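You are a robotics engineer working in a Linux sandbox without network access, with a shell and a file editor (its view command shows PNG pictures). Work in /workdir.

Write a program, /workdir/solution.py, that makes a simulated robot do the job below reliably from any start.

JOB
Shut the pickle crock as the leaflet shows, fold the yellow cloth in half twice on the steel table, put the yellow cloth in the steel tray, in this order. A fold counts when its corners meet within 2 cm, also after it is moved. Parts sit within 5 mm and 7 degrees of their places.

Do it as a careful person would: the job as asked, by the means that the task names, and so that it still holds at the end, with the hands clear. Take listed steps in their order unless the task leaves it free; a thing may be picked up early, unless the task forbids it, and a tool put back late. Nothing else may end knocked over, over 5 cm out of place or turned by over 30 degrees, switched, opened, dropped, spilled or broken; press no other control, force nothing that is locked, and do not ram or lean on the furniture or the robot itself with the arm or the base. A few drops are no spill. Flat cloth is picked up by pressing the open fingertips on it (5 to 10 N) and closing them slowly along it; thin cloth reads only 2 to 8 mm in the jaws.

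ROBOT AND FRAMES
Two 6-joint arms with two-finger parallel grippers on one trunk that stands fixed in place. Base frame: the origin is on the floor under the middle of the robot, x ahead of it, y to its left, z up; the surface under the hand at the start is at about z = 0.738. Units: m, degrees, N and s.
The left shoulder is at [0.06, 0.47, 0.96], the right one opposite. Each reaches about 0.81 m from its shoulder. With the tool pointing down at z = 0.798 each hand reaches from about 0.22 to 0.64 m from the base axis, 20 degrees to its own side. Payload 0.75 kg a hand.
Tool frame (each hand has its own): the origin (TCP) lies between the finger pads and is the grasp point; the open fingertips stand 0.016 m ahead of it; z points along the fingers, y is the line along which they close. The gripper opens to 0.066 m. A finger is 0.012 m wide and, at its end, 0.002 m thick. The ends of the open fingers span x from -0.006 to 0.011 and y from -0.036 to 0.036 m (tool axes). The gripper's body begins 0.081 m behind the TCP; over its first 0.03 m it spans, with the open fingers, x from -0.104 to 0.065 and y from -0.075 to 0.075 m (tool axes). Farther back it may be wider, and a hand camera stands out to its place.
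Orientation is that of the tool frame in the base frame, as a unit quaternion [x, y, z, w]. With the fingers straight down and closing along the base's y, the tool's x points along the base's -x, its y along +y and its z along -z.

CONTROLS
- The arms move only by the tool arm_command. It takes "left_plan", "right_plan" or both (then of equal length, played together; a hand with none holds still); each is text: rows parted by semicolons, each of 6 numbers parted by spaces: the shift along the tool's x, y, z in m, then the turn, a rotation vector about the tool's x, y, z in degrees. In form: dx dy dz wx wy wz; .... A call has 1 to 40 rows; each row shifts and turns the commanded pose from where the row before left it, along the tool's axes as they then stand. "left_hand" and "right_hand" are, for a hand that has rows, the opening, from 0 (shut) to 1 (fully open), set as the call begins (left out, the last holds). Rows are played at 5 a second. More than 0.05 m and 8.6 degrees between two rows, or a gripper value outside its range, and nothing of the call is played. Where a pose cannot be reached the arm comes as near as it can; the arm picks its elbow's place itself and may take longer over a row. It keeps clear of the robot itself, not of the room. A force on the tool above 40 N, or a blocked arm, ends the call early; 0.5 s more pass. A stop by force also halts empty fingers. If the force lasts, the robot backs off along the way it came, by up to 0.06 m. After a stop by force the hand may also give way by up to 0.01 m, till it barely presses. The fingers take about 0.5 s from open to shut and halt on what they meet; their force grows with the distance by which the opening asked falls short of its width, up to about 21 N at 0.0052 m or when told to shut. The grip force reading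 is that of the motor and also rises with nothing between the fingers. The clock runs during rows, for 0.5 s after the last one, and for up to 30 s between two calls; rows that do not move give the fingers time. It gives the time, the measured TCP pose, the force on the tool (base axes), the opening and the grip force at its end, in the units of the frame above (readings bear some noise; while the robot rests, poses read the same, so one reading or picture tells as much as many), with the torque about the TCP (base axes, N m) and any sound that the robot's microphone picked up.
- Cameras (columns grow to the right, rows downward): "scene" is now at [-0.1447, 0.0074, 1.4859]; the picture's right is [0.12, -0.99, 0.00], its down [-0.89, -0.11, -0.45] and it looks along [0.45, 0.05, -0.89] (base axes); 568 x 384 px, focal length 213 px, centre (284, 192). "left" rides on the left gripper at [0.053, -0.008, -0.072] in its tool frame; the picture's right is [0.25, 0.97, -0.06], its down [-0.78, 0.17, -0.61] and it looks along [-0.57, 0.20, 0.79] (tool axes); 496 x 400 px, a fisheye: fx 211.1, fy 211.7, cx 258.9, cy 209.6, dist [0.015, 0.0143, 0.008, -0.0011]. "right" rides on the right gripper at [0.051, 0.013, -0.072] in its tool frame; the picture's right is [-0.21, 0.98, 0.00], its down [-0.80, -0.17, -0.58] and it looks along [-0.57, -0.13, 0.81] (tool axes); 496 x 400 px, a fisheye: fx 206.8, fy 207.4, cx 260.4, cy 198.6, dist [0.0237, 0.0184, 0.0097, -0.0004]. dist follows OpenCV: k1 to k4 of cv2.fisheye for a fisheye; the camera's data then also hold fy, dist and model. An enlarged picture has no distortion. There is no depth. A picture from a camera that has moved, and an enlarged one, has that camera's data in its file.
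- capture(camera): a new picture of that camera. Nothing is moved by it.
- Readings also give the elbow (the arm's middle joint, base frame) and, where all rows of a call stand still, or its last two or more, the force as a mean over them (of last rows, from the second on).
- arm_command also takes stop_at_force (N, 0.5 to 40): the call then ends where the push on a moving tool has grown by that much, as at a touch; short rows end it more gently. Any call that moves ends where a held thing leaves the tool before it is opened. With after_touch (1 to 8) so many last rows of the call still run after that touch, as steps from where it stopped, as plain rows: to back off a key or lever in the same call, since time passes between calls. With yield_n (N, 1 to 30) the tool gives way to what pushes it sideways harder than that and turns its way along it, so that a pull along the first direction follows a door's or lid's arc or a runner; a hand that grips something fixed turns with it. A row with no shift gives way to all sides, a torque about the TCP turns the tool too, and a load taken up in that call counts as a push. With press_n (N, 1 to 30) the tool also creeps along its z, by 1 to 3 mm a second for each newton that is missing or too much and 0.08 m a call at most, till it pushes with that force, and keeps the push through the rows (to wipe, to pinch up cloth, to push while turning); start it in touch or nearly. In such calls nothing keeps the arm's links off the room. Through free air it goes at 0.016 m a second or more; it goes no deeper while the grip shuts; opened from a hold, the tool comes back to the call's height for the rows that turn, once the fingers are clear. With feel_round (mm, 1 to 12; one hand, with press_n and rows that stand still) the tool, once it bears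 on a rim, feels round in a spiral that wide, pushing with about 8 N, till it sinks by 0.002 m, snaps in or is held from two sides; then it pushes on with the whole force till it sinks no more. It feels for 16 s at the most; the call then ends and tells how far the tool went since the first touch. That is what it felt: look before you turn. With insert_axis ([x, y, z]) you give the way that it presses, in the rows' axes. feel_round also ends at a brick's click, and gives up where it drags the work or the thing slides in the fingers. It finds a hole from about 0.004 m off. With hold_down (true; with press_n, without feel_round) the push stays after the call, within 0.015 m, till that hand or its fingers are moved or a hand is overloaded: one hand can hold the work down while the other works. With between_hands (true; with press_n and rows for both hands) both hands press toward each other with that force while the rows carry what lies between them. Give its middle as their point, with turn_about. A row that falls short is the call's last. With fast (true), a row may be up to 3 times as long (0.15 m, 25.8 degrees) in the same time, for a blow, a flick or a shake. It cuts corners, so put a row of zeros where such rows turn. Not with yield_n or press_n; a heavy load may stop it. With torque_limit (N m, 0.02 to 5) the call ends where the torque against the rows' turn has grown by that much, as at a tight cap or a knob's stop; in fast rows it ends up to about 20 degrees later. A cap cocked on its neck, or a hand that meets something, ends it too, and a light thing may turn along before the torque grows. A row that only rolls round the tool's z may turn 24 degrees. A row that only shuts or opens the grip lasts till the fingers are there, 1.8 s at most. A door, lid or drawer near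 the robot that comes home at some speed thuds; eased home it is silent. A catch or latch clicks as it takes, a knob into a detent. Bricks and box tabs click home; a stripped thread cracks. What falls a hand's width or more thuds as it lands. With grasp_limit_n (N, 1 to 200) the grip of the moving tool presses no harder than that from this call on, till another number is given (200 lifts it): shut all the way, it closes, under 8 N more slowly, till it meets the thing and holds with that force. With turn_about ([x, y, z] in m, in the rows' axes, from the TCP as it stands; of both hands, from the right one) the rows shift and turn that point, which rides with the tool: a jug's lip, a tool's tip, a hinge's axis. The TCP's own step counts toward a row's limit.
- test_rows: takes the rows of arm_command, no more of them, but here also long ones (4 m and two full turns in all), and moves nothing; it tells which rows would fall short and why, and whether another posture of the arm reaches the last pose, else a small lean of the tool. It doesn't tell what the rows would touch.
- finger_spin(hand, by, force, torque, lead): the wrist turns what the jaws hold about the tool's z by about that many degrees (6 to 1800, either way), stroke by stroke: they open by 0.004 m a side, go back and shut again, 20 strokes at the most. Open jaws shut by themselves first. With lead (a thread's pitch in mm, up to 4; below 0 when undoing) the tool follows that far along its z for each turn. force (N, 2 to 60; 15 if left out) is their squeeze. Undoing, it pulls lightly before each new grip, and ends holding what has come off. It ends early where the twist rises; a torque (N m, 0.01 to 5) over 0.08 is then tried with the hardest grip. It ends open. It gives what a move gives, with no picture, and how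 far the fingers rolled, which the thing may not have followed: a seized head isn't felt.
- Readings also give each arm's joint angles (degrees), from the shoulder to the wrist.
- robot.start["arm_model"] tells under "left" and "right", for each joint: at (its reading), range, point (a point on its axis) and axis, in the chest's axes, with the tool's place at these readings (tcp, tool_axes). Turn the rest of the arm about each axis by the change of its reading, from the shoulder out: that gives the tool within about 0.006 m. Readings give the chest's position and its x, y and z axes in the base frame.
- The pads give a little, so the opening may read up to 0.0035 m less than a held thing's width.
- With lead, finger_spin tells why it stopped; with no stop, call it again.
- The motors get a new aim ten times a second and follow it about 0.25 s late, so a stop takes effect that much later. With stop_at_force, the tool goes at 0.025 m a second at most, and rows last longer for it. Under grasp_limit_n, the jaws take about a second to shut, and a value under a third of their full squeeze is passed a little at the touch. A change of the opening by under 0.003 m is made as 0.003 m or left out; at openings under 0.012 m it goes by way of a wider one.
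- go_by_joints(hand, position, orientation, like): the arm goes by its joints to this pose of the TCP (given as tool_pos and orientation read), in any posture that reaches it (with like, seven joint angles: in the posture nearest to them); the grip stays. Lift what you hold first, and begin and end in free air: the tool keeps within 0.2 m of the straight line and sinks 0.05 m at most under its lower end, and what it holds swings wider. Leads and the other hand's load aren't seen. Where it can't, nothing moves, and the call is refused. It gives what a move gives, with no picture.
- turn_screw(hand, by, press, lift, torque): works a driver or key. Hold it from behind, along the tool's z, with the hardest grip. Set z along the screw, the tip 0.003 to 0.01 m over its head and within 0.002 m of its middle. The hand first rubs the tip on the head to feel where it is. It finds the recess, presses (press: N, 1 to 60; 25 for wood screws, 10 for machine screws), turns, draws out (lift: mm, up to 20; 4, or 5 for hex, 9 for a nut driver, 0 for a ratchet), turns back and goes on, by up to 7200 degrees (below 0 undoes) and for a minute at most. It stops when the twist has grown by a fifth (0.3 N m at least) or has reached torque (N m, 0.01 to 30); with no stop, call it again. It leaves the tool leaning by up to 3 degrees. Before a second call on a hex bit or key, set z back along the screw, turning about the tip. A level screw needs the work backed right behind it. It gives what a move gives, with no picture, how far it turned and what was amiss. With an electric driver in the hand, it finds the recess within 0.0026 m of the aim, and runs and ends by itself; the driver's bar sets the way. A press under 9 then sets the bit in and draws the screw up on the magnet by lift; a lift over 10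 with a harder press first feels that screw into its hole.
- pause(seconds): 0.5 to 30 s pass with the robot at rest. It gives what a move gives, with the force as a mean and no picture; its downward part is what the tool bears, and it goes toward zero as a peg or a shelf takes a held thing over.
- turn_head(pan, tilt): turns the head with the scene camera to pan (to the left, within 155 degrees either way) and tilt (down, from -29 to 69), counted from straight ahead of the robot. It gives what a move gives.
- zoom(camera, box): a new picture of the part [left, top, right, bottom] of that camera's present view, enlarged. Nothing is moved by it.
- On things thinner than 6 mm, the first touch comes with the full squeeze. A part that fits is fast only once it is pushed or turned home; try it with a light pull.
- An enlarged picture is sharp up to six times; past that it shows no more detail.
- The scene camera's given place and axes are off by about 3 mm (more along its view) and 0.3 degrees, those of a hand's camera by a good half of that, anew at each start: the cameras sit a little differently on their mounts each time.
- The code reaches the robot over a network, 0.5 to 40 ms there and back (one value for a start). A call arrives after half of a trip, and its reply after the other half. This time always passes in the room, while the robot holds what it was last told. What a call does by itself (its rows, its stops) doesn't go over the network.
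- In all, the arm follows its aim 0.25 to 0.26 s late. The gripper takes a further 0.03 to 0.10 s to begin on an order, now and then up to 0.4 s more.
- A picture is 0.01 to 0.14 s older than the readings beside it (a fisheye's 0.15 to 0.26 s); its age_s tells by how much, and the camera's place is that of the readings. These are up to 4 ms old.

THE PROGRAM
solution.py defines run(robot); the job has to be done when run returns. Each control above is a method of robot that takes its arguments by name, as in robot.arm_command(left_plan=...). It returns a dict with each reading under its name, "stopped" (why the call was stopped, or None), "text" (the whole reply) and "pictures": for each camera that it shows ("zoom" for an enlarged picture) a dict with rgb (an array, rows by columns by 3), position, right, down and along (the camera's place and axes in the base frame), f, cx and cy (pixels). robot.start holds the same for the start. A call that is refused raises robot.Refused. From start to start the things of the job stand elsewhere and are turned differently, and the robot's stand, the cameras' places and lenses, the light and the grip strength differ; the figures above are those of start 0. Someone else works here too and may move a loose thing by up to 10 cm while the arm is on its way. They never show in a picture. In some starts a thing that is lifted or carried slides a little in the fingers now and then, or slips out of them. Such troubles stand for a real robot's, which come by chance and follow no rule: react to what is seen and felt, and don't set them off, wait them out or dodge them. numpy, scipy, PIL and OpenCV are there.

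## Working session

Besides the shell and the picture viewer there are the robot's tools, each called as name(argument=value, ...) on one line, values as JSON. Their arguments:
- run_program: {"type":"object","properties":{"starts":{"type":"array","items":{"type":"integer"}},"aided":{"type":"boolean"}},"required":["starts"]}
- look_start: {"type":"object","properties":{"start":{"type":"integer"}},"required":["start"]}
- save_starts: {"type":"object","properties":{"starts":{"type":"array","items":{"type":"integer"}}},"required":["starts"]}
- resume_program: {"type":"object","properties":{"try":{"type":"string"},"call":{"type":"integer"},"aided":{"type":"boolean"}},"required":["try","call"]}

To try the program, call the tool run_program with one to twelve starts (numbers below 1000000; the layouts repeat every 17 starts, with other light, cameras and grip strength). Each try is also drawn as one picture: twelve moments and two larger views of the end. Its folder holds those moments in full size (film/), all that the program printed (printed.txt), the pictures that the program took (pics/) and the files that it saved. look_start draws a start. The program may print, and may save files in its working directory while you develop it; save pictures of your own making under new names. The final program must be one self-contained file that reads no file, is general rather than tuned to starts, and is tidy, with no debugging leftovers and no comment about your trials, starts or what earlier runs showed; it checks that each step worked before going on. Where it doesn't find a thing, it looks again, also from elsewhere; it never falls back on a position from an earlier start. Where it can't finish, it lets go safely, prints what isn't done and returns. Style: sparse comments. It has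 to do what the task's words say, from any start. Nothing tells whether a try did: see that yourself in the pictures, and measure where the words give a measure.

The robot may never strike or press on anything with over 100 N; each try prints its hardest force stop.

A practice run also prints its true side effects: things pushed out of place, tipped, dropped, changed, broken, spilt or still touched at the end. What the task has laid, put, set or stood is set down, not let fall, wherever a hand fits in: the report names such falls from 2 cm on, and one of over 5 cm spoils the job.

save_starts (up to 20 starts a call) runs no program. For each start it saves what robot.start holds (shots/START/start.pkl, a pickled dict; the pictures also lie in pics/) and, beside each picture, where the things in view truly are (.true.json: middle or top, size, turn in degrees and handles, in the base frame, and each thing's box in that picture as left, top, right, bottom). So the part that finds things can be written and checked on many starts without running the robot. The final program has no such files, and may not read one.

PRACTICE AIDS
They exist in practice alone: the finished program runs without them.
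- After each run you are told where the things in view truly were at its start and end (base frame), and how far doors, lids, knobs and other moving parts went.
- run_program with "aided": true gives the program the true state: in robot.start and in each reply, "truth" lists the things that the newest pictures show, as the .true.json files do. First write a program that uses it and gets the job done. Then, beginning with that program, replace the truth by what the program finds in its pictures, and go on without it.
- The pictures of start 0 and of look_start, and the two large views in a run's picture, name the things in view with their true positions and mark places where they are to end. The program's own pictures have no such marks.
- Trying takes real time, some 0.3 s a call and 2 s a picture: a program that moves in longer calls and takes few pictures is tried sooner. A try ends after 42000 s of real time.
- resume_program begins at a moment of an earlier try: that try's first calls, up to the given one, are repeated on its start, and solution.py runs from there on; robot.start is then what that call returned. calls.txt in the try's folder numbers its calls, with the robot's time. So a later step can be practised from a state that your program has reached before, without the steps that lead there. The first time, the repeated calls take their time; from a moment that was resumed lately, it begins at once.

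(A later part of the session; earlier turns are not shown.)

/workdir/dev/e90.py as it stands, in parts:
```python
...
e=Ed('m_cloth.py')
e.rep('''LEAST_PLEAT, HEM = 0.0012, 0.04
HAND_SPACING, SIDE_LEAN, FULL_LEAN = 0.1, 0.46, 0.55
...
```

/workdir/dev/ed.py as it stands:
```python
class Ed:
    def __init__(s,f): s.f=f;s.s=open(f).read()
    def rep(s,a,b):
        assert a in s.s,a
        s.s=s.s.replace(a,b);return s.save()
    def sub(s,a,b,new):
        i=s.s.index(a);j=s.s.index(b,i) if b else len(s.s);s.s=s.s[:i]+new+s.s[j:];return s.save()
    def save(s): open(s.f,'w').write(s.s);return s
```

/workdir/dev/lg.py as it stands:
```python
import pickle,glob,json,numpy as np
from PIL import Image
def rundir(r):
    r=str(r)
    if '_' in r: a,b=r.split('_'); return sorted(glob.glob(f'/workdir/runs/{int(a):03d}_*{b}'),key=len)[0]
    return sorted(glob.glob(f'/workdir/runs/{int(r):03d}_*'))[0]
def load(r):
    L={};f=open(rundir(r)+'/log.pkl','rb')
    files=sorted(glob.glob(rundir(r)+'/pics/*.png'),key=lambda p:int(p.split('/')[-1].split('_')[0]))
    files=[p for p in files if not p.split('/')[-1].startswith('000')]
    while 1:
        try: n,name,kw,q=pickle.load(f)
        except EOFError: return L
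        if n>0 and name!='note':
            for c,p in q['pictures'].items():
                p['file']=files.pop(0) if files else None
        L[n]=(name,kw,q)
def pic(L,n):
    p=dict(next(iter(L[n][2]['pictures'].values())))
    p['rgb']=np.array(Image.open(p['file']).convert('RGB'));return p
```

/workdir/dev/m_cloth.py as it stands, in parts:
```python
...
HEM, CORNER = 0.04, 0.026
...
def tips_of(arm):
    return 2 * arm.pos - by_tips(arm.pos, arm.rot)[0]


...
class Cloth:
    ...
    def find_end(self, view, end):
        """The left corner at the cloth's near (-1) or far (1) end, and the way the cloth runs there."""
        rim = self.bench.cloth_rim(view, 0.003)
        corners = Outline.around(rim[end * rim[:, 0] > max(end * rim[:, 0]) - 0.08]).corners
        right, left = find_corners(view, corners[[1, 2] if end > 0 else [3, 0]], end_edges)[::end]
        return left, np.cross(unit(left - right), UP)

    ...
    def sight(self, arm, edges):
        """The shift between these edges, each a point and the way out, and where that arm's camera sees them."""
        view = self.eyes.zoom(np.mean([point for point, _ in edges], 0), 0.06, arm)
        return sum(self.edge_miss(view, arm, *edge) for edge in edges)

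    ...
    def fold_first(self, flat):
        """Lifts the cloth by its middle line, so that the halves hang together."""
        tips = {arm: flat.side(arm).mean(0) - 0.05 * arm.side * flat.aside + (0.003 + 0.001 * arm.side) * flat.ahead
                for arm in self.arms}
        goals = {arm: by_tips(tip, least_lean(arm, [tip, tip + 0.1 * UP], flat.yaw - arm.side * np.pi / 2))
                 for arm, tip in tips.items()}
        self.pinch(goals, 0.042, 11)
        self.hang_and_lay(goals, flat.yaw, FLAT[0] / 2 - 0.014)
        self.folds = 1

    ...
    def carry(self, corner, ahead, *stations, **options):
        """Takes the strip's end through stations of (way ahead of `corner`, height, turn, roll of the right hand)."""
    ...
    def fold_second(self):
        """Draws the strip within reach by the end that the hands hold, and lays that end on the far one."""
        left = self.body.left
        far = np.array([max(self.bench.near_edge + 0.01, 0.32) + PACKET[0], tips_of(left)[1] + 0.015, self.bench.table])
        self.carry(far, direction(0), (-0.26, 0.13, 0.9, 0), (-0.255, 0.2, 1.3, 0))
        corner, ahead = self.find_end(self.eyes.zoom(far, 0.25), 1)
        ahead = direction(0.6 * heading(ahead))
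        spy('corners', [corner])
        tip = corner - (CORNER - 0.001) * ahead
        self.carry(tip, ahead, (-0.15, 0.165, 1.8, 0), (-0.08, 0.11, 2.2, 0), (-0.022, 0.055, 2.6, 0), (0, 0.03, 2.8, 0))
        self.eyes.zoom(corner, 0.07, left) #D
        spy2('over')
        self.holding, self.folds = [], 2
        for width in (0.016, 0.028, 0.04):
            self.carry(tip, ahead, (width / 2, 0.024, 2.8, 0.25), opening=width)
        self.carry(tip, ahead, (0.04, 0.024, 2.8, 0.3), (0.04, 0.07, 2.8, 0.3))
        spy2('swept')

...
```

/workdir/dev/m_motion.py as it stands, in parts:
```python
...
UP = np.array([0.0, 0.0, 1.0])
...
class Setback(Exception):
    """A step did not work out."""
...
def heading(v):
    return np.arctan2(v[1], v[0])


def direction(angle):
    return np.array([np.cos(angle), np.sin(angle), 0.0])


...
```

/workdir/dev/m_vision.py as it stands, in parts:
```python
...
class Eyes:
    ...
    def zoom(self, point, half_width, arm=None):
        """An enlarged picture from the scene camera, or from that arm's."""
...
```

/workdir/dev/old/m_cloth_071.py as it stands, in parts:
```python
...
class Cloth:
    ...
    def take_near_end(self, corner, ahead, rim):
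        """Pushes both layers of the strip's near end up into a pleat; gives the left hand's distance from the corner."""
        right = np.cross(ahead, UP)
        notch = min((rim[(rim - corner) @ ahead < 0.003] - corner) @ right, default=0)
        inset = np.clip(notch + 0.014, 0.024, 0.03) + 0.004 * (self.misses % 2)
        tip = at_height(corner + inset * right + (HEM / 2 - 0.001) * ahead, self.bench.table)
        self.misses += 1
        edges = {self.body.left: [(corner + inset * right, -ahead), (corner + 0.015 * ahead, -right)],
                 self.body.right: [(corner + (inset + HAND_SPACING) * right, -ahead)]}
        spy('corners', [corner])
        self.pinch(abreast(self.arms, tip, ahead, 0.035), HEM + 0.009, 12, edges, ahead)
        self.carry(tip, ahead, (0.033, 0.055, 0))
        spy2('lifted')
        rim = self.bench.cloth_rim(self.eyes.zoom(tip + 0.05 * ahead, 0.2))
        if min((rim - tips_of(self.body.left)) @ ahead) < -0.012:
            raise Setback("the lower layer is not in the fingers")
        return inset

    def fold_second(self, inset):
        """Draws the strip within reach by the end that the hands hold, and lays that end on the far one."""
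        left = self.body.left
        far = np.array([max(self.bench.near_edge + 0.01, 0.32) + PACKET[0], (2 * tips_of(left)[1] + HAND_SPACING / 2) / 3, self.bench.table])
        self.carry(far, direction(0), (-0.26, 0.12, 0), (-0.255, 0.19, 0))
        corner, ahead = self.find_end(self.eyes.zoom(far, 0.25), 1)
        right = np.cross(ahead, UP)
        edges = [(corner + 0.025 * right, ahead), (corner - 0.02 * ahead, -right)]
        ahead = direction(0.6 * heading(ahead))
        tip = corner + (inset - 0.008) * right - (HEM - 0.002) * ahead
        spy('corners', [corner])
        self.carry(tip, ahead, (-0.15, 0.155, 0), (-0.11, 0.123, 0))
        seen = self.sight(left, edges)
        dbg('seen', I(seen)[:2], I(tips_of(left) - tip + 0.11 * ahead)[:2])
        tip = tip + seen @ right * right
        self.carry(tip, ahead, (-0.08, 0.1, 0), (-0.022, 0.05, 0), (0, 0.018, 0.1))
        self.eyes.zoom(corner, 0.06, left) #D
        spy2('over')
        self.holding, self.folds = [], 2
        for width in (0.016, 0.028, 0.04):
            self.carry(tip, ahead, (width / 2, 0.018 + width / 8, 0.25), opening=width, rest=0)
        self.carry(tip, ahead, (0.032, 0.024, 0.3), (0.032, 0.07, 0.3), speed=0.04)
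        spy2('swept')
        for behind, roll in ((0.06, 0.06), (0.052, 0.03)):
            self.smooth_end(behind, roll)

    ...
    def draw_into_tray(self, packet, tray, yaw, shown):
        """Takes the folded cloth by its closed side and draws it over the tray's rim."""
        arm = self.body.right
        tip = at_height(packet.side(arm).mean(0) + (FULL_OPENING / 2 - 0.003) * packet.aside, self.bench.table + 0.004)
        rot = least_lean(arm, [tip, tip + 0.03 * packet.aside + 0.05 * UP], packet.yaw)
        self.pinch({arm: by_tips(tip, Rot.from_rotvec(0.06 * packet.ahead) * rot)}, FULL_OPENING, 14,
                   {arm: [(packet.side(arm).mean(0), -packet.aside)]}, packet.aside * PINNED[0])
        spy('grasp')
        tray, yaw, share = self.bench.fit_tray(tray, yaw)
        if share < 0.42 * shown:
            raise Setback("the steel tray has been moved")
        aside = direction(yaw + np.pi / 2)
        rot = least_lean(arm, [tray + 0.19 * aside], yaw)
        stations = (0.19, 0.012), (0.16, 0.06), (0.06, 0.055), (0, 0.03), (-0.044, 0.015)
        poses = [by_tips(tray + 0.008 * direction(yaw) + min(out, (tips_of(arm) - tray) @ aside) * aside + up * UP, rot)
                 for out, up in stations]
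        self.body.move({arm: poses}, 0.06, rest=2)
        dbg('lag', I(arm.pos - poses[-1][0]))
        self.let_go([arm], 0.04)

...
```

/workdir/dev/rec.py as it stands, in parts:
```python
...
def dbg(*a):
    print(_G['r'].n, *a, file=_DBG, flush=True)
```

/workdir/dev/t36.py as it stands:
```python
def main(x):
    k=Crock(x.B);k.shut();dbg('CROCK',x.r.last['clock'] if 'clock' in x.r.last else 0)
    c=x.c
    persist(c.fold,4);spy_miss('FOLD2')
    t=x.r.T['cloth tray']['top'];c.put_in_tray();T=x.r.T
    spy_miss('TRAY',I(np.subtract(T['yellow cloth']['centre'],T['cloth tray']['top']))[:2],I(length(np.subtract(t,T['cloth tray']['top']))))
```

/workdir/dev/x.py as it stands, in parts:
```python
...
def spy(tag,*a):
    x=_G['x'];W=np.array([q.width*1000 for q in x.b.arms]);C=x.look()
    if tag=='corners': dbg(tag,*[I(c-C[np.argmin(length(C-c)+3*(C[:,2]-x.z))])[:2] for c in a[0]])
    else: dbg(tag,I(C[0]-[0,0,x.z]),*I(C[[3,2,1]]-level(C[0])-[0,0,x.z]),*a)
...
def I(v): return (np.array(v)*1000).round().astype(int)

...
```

```bash
cd /workdir/dev; cat > cr.py <<'EOF'
import sys
from lg import *
cols,half,px=int(sys.argv[1]),float(sys.argv[2]),int(sys.argv[3]);I=[]
for a in sys.argv[4:]:
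    r,ns=a.split(':');L=load(r);Z=[n for n in L if L[n][0]=='zoom']
    for n in ns.split(','):
        n=Z[int(n[1:])] if n[0]=='z' else int(n)
        p=L[n][2]['pictures']['zoom'];i=Image.open(p['file']).convert('RGB');w,h=i.size;k=half*w
        if L[n][1]['camera']!='scene': i=i.rotate(np.degrees(np.arctan2(p['right'][2],-p['down'][2])),Image.BICUBIC)
        I.append(i.crop((int(w/2-k),int(h/2-k),int(w/2+k),int(h/2+k))).resize((px,px),Image.BICUBIC))
W=Image.new('RGB',(cols*(px+2),-(-len(I)//cols)*(px+2)))
for k,i in enumerate(I): W.paste(i,(k%cols*(px+2),k//cols*(px+2)))
W.save('/workdir/v/a.png')
EOF
python cr.py 4 .2 280 079_start47:212,216 079_start48:219,223; python - <<'EOF'
from lg import *
L=load('079_start47')
print([(n,L[n][1].get('camera','')[:1]) for n in range(178,248) if L[n][0]=='zoom'])
EOF
grep -H " state" ../runs/079_start*/dbg.txt | cut -c18-40
```

```text
[(182, 's'), (183, 's'), (184, 's'), (185, 's'), (188, 'l'), (193, 'r'), (212, 'l'), (216, 'l'), (226, 'r'), (247, 's')]
47/dbg.txt:140 state [2
47/dbg.txt:170 state [3
47/dbg.txt:184 state [6
47/dbg.txt:262 state [4
48/dbg.txt:138 state [2
48/dbg.txt:170 state [3
48/dbg.txt:185 state [6
48/dbg.txt:267 state [5
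54/dbg.txt:156 state [3
54/dbg.txt:189 state [3
54/dbg.txt:204 state [7
54/dbg.txt:290 state [5
55/dbg.txt:159 state [3
55/dbg.txt:200 state [3
55/dbg.txt:214 state [7
55/dbg.txt:293 state [4
```

View /workdir/v/a.png

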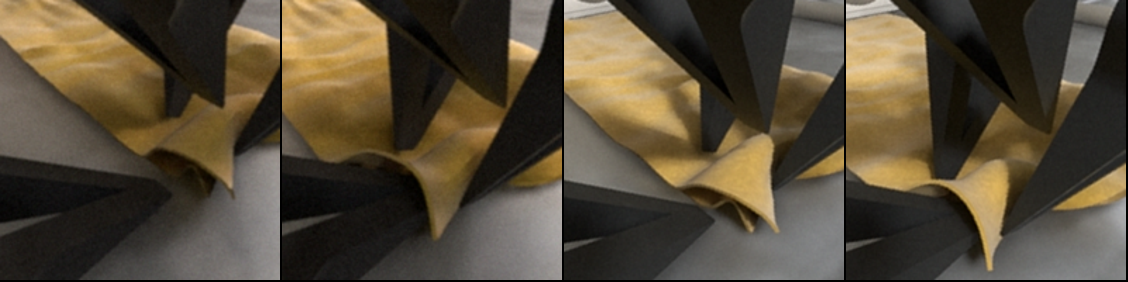

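```bash
cd /workdir/dev; python - <<'EOF'
import re,glob
for run in('071','061'):
  for f in sorted(glob.glob(f'../runs/{run}_start*/dbg.txt')):
    D={};k=0
    for l in open(f):
        n,tag,*r=re.sub(r'\[ +','[',l).split();r=' '.join(r);V=re.findall(r'\[.*?\]',r)
        if 'true' in r: continue
        if tag=='lifted': D['L']=V[0]+V[1]+V[2].split()[0][1:]
        if tag=='over': D['T']=V[0]
        if tag=='swept': D['S']=V[2]+V[3]
        if tag=='ironed': D['I']=V[2]+V[3]
        if tag=='TRAY' and 'max' in r: D['F']=''.join(V[:3])+r.split('max')[1].split()[1]
    print(f.split('start')[1][:2],*[k+v for k,v in D.items()])
EOF
```

```text
35 L[-7 10 3][-5 7 14]4. T[-40 -10 20] S[-15 10 22][-5 3 14] I[-5 13 7][-4 5 3] F[-14 4][0 11][-5 5]17
36 L[-4 5 13][-7 20 7]3.4 T[-33 -20 20] S[-10 -10 9][-2 6 19] I[-1 -7 5][6 8 11] F[9 1][-4 -3][10 2]17
37 L[-1 12 -2][-6 13 3]3.8 T[-45 -12 17] S[-22 2 18][-6 8 20] I[-12 5 16][-1 9 11] F[3 0][-8 -15][1 -1]24
38 L[0 10 -2][0 7 15]4.1 T[-38 -19 19] S[-12 -7 13][7 -2 14] I[7 -8 13][12 0 4] F[1 -1][3 -13][10 -4]19
39 L[-1 9 0][-6 14 6]2.4 T[-32 -21 16] S[2 -7 7][10 4 20] I[0 -3 10][19 0 10] F[1 0][10 -16][22 -1]23
40 L[0 15 0][-3 17 17]8.4 T[-44 -13 14] S[-17 3 22][-5 7 15] I[-8 4 15][-2 6 10] F[-1 -1][-6 -8][-3 2]16
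41 L[2 16 3][-5 16 12]4.3 T[-43 -15 16] S[-18 1 24][-5 5 21] I[-4 7 12][2 8 8] F[-1 -1][-6 -6][2 3]15
42 L[-7 8 4][-15 14 10]3.5 T[-41 -22 16] S[-16 -21 8][0 3 14] I[-6 -12 8][1 5 3] F[1 -2][-8 -11][2 1]16
43 L[-4 18 -1][-5 17 6]4.3 T[-33 -14 20] S[4 -2 16][7 4 14] I[8 4 8][10 9 5] F[0 4][7 -13][12 -3]20
44 L[0 6 8][-6 11 16]6.1 T[-38 -14 15] S[-35 -7 6][-8 1 15] I[-24 -4 6][-5 1 9] F[4 -6][-21 -4][-7 -1]26
45 L[-6 4 1][-14 17 2]2.3 T[-41 -22 18] S[-22 -11 16][-6 -3 22] I[-14 -6 12][4 0 12] F[2 -3][-12 -12][3 -2]20
46 L[0 22 -5][-5 20 6]4.8 T[-39 -17 18] S[-3 6 15][1 6 15] I[-1 8 6][5 6 7]
17 L[0 6 -2][-3 15 14]6.9 T[-43 -18 14] S[-25 1 10][-14 5 18] I[-21 8 13][-7 7 7] F[2 -3][-23 13][-11 9]32
18 L[-2 9 6][4 11 27]2.7 T[-46 -3 19] S[-19 3 26][-1 11 1] I[-5 10 17][-3 12 1] F[-11 14][-4 9][-1 10]18
19 L[-42 2 -20][-6 13 8]9.8
22 L[-49 16 -3][-60 24 2]4.9 T[13 -26 14] S[-21 -13 22][3 0 15] I[0 -3 7][6 4 4] F[0 -1][2 -11][9 -1]13
23 L[-3 11 -2][-10 12 6]4.6 T[-34 -15 16] S[-10 -6 24][-1 3 21] I[3 -2 16][6 5 12] F[-4 1][5 -14][6 1]24
24 L[-2 12 -3][-5 15 6]4.2 T[-42 -13 15] S[-15 4 20][-6 8 18] I[-8 3 11][-3 7 12] F[1 -3][-3 -11][-1 3]15
25 L[-3 14 1][-10 16 8]4.2 T[-37 -19 19] S[-11 -9 21][1 2 18] I[3 -3 10][7 2 7] F[1 -1][7 -13][6 -1]18
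26 L[1 7 -2][3 6 32]2.8 T[-41 -12 20] S[2 -4 13][11 5 6] I[5 -2 9][6 9 2] F[-8 15][4 -15][7 -4]33
27 L[1 9 10][-6 16 1]3.5 T[-42 -14 18] S[-12 -9 14][-5 3 23] I[-3 1 10][5 3 10] F[3 0][-1 -1][5 1]10
28 L[-1 8 -1][-1 7 4]3.2 T[-43 -20 19] S[-10 -21 20][-3 -10 18] I[4 -8 10][6 -4 8] F[1 -1][-1 -13][4 -6]15
29 L[-10 15 -7][-7 17 22]5.2 T[-35 -17 19] S[-39 2 23][3 7 17] I[-3 8 11][8 10 4] F[7 3][1 -5][9 -4]16
33
```

```bash
cd /workdir/dev; cp m_cloth.py old/m_cloth_scoop.py; cp old/m_cloth_071.py m_cloth.py; sed -i 's/, packet.aside \* PINNED\[0\])/)/' m_cloth.py; cat > a51.py <<'EOF'
import re,glob,sys,numpy as np
np.set_printoptions(precision=2,suppress=True,linewidth=200)
R=[]
for run in sys.argv[1:]:
  for f in sorted(glob.glob(f'../runs/{run}_start*/dbg.txt')):
    D={}
    for l in open(f):
        n,tag,*r=l.split();r=' '.join(r)
        if 'true' in r or tag in('STOP','SETBACK'): continue
        try: V=[np.array(v.split(),float) for v in re.findall(r'\[(.*?)\]',r)]
        except: continue
        if tag=='trim' and len(V)<2: continue
        D[tag]=V
    if 'ironed' in D and D['over'][0][0]<0: R.append(D)
for k in(0,1):
    g=lambda t,i:np.array([D[t][i][k] for D in R])
    c,seen,lag,T,C1,C2,trim=g('corners',0),g('seen',0),g('seen',1),g('over',0),g('ironed',3),g('ironed',2),g('trim',0)
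    for n,v in dict(c=c,seen=seen,lag=lag,lagT=T-c,trim=trim,C1=C1,C2=C2).items(): print(n,v.astype(int),v.mean().round(1),v.std().round(1))
    for y in(C1,(C1+C2)/2):
        A=np.c_[np.ones(len(c)),T-c,seen,trim,c]
        for m in(2,3,4,5): w=np.linalg.lstsq(A[:,:m],y,rcond=None)[0];print(w,(y-A[:,:m]@w).std().round(1),end='; ')
        print()
EOF
python a51.py 061 071
```

```text
c [ 5  7  8  3  7 10  1  5  0 19 14  0  3  2  6  3  5 11  0  6  5] 5.7 4.7
seen [-2 -2 -3 -4 -2 -2 -1 -2  0  1  5 -2 -2 -2 -3 -3  0 -5  0  5 -1] -1.2 2.4
lag [-4 -6 -3 -7 -8 -6 -6 -7 -5 -4 -6 -7 -6 -6 -4 -7 -8 -4 -3 -6 -8] -5.8 1.5
lagT [-48 -53 -42 -45 -44 -51 -43 -48 -35 -59 -47 -45 -41 -34 -50 -46 -46 -44 -38 -47 -44] -45.2 5.6
trim [-1 -8 -4 -1 -5  1  1 -3 -6 -5  3 -3 -3  1  0 -3  4 -4  0  2 -6] -1.9 3.2
C1 [-7 -3  6 -3  7  6  5  6  8 -4  6 -1 12 19 -2  2  1 10 -5  4  5] 3.4 6.2
C2 [-21  -5   3  -8   3   5  -3   4  -3  -5  -1 -12   7   0  -8  -4  -6   8 -24 -14  -1] -4.0 8.3
[31.49  0.62] 5.1; [31.68  0.62  0.06] 5.1; [31.78  0.63  0.08 -0.04] 5.1; [48.04  1.1  -0.27  0.06  0.85] 4.3; 
[14.9   0.34] 6.5; [13.36  0.31 -0.46] 6.4; [13.92  0.33 -0.33 -0.25] 6.3; [35.34  0.95 -0.78 -0.11  1.11] 5.2; 
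c [ 3 -1  0  4  4 -2  2 -1  5  3  3  5 -1  1  3  5  6  3  8  1  1] 2.5 2.6
seen [-1 17  2  1 -2  2  0  0  5  1 -1  1  0 -1  0  1 -1  1  2 -1  1] 1.3 3.8
lag [ 0  0 -1  1 -3  0  1 -2  2  0  1 -1 -1 -1  2  0  0  2  0 -1 -3] -0.2 1.4
lagT [-21  -2 -15 -17 -23 -10 -16 -19 -22 -13 -23 -17 -18 -22 -16 -20 -28 -17 -22 -23 -18] -18.2 5.4
trim [ 0 11  4  1  3  3  7  1  4  6  2  4  2  2 -2  3  1  5  9  2  7] 3.6 3.0
C1 [ 7 12  5  7  2  9  3 -4 10  5  8  9  0  0  6  8  5  9  1  0  6] 5.1 4.0
C2 [  8  10  -2   3  -3  -2   1  -8   8  13  -7   5  -8  -3   4   7 -12   4  -4  -6   8] 0.8 6.8
[10.91  0.32] 3.6; [5.93 0.08 0.46] 3.4; [ 6.68  0.08  0.57 -0.23] 3.4; [12.02  0.45  0.46 -0.46  0.92] 2.9; 
[11.8   0.49] 4.1; [8.03 0.3  0.35] 4.0; [7.97 0.3  0.34 0.02] 4.0; [15.07  0.79  0.18 -0.28  1.22] 3.2; 
```

```bash
cd /workdir/dev; cat > a52.py <<'EOF'
import re,glob,sys
from lg import *
for run in sys.argv[1:]:
  for f in sorted(glob.glob(f'../runs/{run}_start*/dbg.txt')):
    D={};N={}
    for l in open(f):
        n,tag,*r=l.split();r=' '.join(r)
        if 'true' in r or tag in('STOP','SETBACK'): continue
        D[tag]=[np.array(v.split(),float) for v in re.findall(r'\[(.*?)\]',r)];N[tag]=int(n)
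    if 'ironed' not in D or D['over'][0][0]>0: continue
    L=load(f.split('/')[2])
    C=lambda n:np.array([t for t in L[n][2]['truth'] if t['name']=='yellow cloth'][0]['own_corners'])*1000
    a,b,c=C(N['corners']),C(N['over']),C(N['ironed'])
    print(f.split('start')[1][:2],N['corners']-1,'c',int(D['corners'][0][0]),'C3',int(a[3,0]-a[0,0]),'z',int(a[0,2]-c[0,2]),'mv',int(b[0,0]-a[0,0]),int(c[0,0]-b[0,0]),'T',int(D['over'][0][0]),'C1',int(c[1,0]-c[0,0]),'sn',int(D['seen'][0][0]))
EOF
python a52.py 071
```

```text
35 174 c 19 C3 -3 z 16 mv 20 1 T -40 C1 -4 sn 1
36 196 c 14 C3 13 z 2 mv 3 -11 T -33 C1 6 sn 5
37 105 c 0 C3 4 z 0 mv 8 -5 T -45 C1 0 sn -2
38 115 c 3 C3 5 z 0 mv -2 -6 T -38 C1 12 sn -2
39 113 c 2 C3 1 z 0 mv -7 24 T -32 C1 19 sn -2
40 122 c 6 C3 -1 z 0 mv 6 -16 T -44 C1 -2 sn -3
41 109 c 3 C3 2 z -1 mv 5 -4 T -43 C1 2 sn -3
42 158 c 5 C3 2 z 0 mv 5 -10 T -41 C1 1 sn 0
43 105 c 11 C3 2 z -1 mv 3 -17 T -33 C1 9 sn -5
44 111 c 0 C3 6 z 0 mv 4 -13 T -38 C1 -5 sn 0
45 157 c 6 C3 3 z -1 mv 3 -16 T -41 C1 4 sn 5
46 123 c 5 C3 1 z 0 mv 2 -4 T -39 C1 5 sn -1
```

```bash
cd /workdir/dev; sed -i '$d' a52.py; cat >> a52.py <<'EOF'
    print(f.split('start')[1][:2],*[int(round(C(n)[0,0]-a[0,0])) for n in range(N['corners'],N['swept']) if L[n][0]=='arm_command' and any(t['name']=='yellow cloth' for t in L[n][2]['truth'])],'|',[n for n in range(N['corners'],N['over']) if L[n][1].get('camera')=='left'],int(a[0,0]))
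EOF
python a52.py 071
```

```text
35 8 20 25 21 21 21 | [177, 179] 524
36 0 3 3 3 2 2 | [199, 201] 507
37 1 8 10 5 2 2 | [108, 110] 505
38 -2 -2 -1 -2 -6 -6 | [118, 120] 515
39 -4 -7 -10 -16 -18 -18 | [116, 118] 523
40 0 6 10 3 -2 -2 | [125, 127] 518
41 -1 5 6 4 4 4 | [112, 114] 510
42 -1 5 6 2 -2 -1 | [161, 163] 506
43 0 3 3 -2 -2 -2 | [108, 110] 517
44 0 4 4 0 -3 -3 | [114, 116] 518
45 0 3 3 -1 -4 -4 | [160, 162] 504
46 0 2 5 0 -2 -2 | [126, 128] 513
```

```bash
cd /workdir/dev; python cr.py 6 .5 200 071_start35:179 071_start36:201 071_start37:110 071_start39:118 071_start43:110 071_start44:116; sed -n 1,200p m_vision.py | grep -n -A22 "^class View" | head -50; grep -n -A16 "    def zoom" m_vision.py
```

```text
8:class View:
9-    """A picture, its camera, and the maps in which edges are sought."""
10-
11-    def __init__(self, picture, distance=0.25):
12-        self.rgb = picture["rgb"]
13-        self.given = (np.array(picture["position"], float),
14-                      Rot.from_matrix(np.transpose([picture[k] for k in ("right", "down", "along")])))
15-        self.pos, self.axes = self.given[0], self.given[1].as_matrix()
16-        self.focal = np.array([picture["f"], picture.get("fy", picture["f"])])
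17-        self.centre = np.array([picture["cx"], picture["cy"]]) - 0.5
18-        self.fisheye = picture.get("dist") if picture.get("model") == "fisheye" else None
19-        self.size = np.array(self.rgb.shape[1::-1])
20-        self.scale = picture["f"] / distance
21-        soft = cv2.GaussianBlur(self.rgb.astype(np.float32), (0, 0), 0.8)
22-        red, green, blue = np.moveaxis(soft, 2, 0)
23-        self.dark = (soft.max(2) < 0.27 * np.percentile(soft.max(2), 90)).astype(np.float32)
24-        self.light = np.log(soft.mean(2) + 15)
25-        self.warm = 2 * (red - blue) / (red + blue + 30)
26-        self.yellow = 2 * (np.minimum(red, green) - blue) / (green + blue + 30)
27-        self.ruddy = (red - green) / np.maximum(red - blue, 10)
28-
29-    @cached_property
30-    def stone(self):
85:    def zoom(self, point, half_width, arm=None):
86-        """An enlarged picture from the scene camera, or from that arm's."""
87-        camera = self.riding[arm] if arm else self.scene
88-        point = arm.rot.inv().apply(point - arm.pos) if arm else point
89-        distance = length(point - camera.pos) if arm else (point - camera.pos) @ camera.axes[:, 2]
90-        half = np.minimum(camera.focal * half_width / distance * [1, 1 if arm else 0.676], camera.size / 2)
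91-        middle = np.clip(camera.pixel(point), half, camera.size - half)
92-        reply = self.robot.zoom(camera=arm.name if arm else "scene", box=[int(v) for v in (*middle - half, *middle + half)])
93-        view = View(reply["pictures"]["zoom"], distance)
94-        if arm:
95-            view.correct(arm.reading[0], arm.error_basis(*arm.reading) @ arm.errors)
96-        return view
97-
98-
99-def sample(image, pixels):
100-    return ndi.map_coordinates(image, [pixels[..., 1], pixels[..., 0]], order=1, mode="nearest")
101-
```

View /workdir/v/a.png

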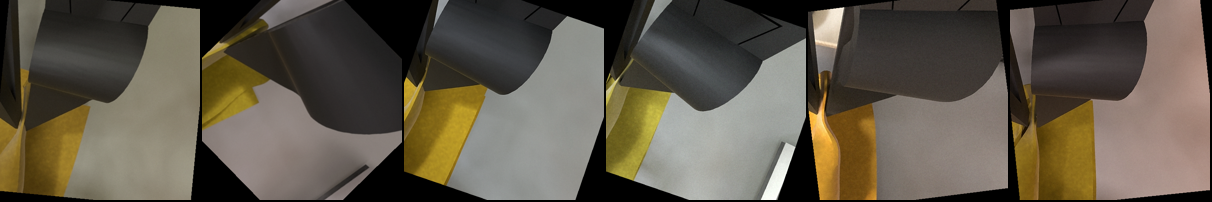

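```bash
cd /workdir/dev; sed '/^for k in(0,1)/,$d' a51.py > a53.py; cat >> a53.py <<'EOF'
R=[D for D in R if 'TRAY' in D and len(D['TRAY'])>3]
for k,bx,by in((0,0,0),(1,0,0),(1,0,3),(1,0,5),(1,2,5),(1,2,7),(1,4,7)):
    o=[]
    for D in R:
        F=D['TRAY'];P=np.c_[[[0,0],F[2],F[1],F[0]],F[3]];P[1:3,:2]+=[bx-k*(D['over'][0][0]+39),by]
        o.append(int(round(np.linalg.norm(P-P[:,None],axis=2).max())))
    print(k,bx,by,*o,np.mean(o).round(1))
print(*[D['lifted'][2][0] for D in R])
EOF
python a53.py 061 071
```

```text
0 0 0 32 18 24 15 18 33 10 15 16 17 17 24 19 23 16 15 16 20 26 20 19.7
1 0 0 29 22 22 15 18 34 10 16 18 18 20 22 18 19 16 14 16 19 27 19 19.6
1 0 3 31 21 20 14 16 31 11 13 16 19 20 20 17 19 15 13 16 17 27 18 18.7
1 0 5 32 21 19 16 14 29 12 12 16 20 20 19 16 19 14 13 16 15 28 18 18.4
1 2 5 31 23 20 16 15 30 13 12 15 22 18 18 16 19 14 15 16 15 26 18 18.6
1 2 7 32 23 19 17 14 29 14 12 14 23 18 17 15 19 14 16 16 14 26 18 18.5
1 4 7 31 24 20 18 15 30 16 13 13 24 18 17 16 21 15 17 16 14 25 18 19.0
6.9 2.7 4.6 4.2 4.2 2.8 3.5 3.2 5.2 4.0 3.4 3.8 4.1 2.4 8.4 4.3 3.5 4.3 6.1 2.3
```

```bash
cd /workdir/dev; cat a41.py; python a40.py 49 79 >/dev/null 2>&1; python a41.py | tail -30 | cut -c1-200
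```

```text
import numpy as np
R=np.load('/tmp/f1.npy');R=R[~np.isin(R[:,1]%17,(1,2))]
for h in(1,0):
    Q=R[(R[:,2]==h)];print('left' if h else 'right',len(Q))
    x=Q[:,3]+Q[:,4]/2
    for a in range(-10,10,2):
        m=(x>=a)&(x<a+2)
        if m.any(): print('  ',a,'n',m.sum(),'near',(Q[m,7]>7).sum(),'far',(Q[m,7]<-7).sum(),'big',((Q[m,5]+Q[m,6])>45).sum(),end=';')
    print()
left 96
   -8 n 1 near 0 far 0 big 0;   -6 n 20 near 9 far 0 big 7;   -4 n 22 near 4 far 0 big 4;   -2 n 26 near 0 far 0 big 0;   0 n 19 near 0 far 0 big 0;   2 n 8 near 1 far 0 big 1;
right 96
   -6 n 4 near 0 far 0 big 0;   -4 n 18 near 0 far 0 big 1;   -2 n 26 near 0 far 1 big 1;   0 n 32 near 0 far 0 big 0;   2 n 15 near 0 far 0 big 0;   4 n 1 near 0 far 0 big 0;
```

```bash
cd /workdir/dev; grep -E "pinch|look" ../runs/079_start54/dbg.txt | head -4; cat > e91.py <<'EOF'
from ed import Ed
e=Ed('m_cloth.py')
e.rep('LEAST_PLEAT, HEM = 0.0012, 0.04','LEAST_PLEAT, NEAT_PLEAT, HEM = 0.0012, 0.0056, 0.04')
e.rep('''        self.carry(tip, ahead, (0.033, 0.055, 0))
''','''        if self.body.left.width > NEAT_PLEAT and self.misses < 3:
            raise Setback("the cloth has bunched in the fingers")
        self.carry(tip, ahead, (0.033, 0.055, 0))
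''')
e.sub("        tip = corner + (inset - 0.008)","        self.eyes.zoom(corner, 0.06, left) #D",'''        tip = corner + (inset - 0.012) * right - (HEM - 0.004) * ahead
        spy('corners', [corner])
        self.carry(tip, ahead, (-0.15, 0.155, 0), (-0.11, 0.123, 0))
        tip = tip + self.sight(left, [(corner - 0.02 * out, -right)])
        self.carry(tip, ahead, (-0.08, 0.1, 0), (-0.022, 0.05, 0), (-0.01, 0.033, 0.05))
        dbg('seen', I(self.sight(left, [(corner + 0.035 * right + 0.003 * out, out)]))[:1], I(tips_of(left) - tip + 0.01 * ahead)[:2])
        tip = tip + self.sight(left, [(corner + 0.035 * right, out)])
        self.carry(tip, ahead, (0, 0.018, 0.1))
''')
e.rep('''        corner, ahead = self.find_end(self.eyes.zoom(far, 0.25), 1)
        right = np.cross(ahead, UP)
        edges = [(corner + 0.025 * right, ahead), (corner - 0.02 * ahead, -right)]
        ahead = direction(0.6 * heading(ahead))
''','''        corner, out = self.find_end(self.eyes.zoom(far, 0.25), 1)
        right, ahead = np.cross(out, UP), direction(0.6 * heading(out))
''')
e.rep("(0.003 + 0.001 * arm.side) * flat.ahead","(0.0025 + 0.0015 * arm.side) * flat.ahead")
EOF
python e91.py; ./mk t36.py; sed -i "s/'grasp','ironed','lag'/'grasp','lag','shut'/; s/if tag=='swept'/if tag in('swept','ironed')/" d3
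```

```text
155 look [517  42] [300 395] 5.4 [3 3 1 5]
179 pinch [2. 2.] [0 2]
188 look [438  40] [153 393] -1.6 [18  2  7  4]
203 look [520  65] [399 148] 3.5 [ 8  3  9 14]
```

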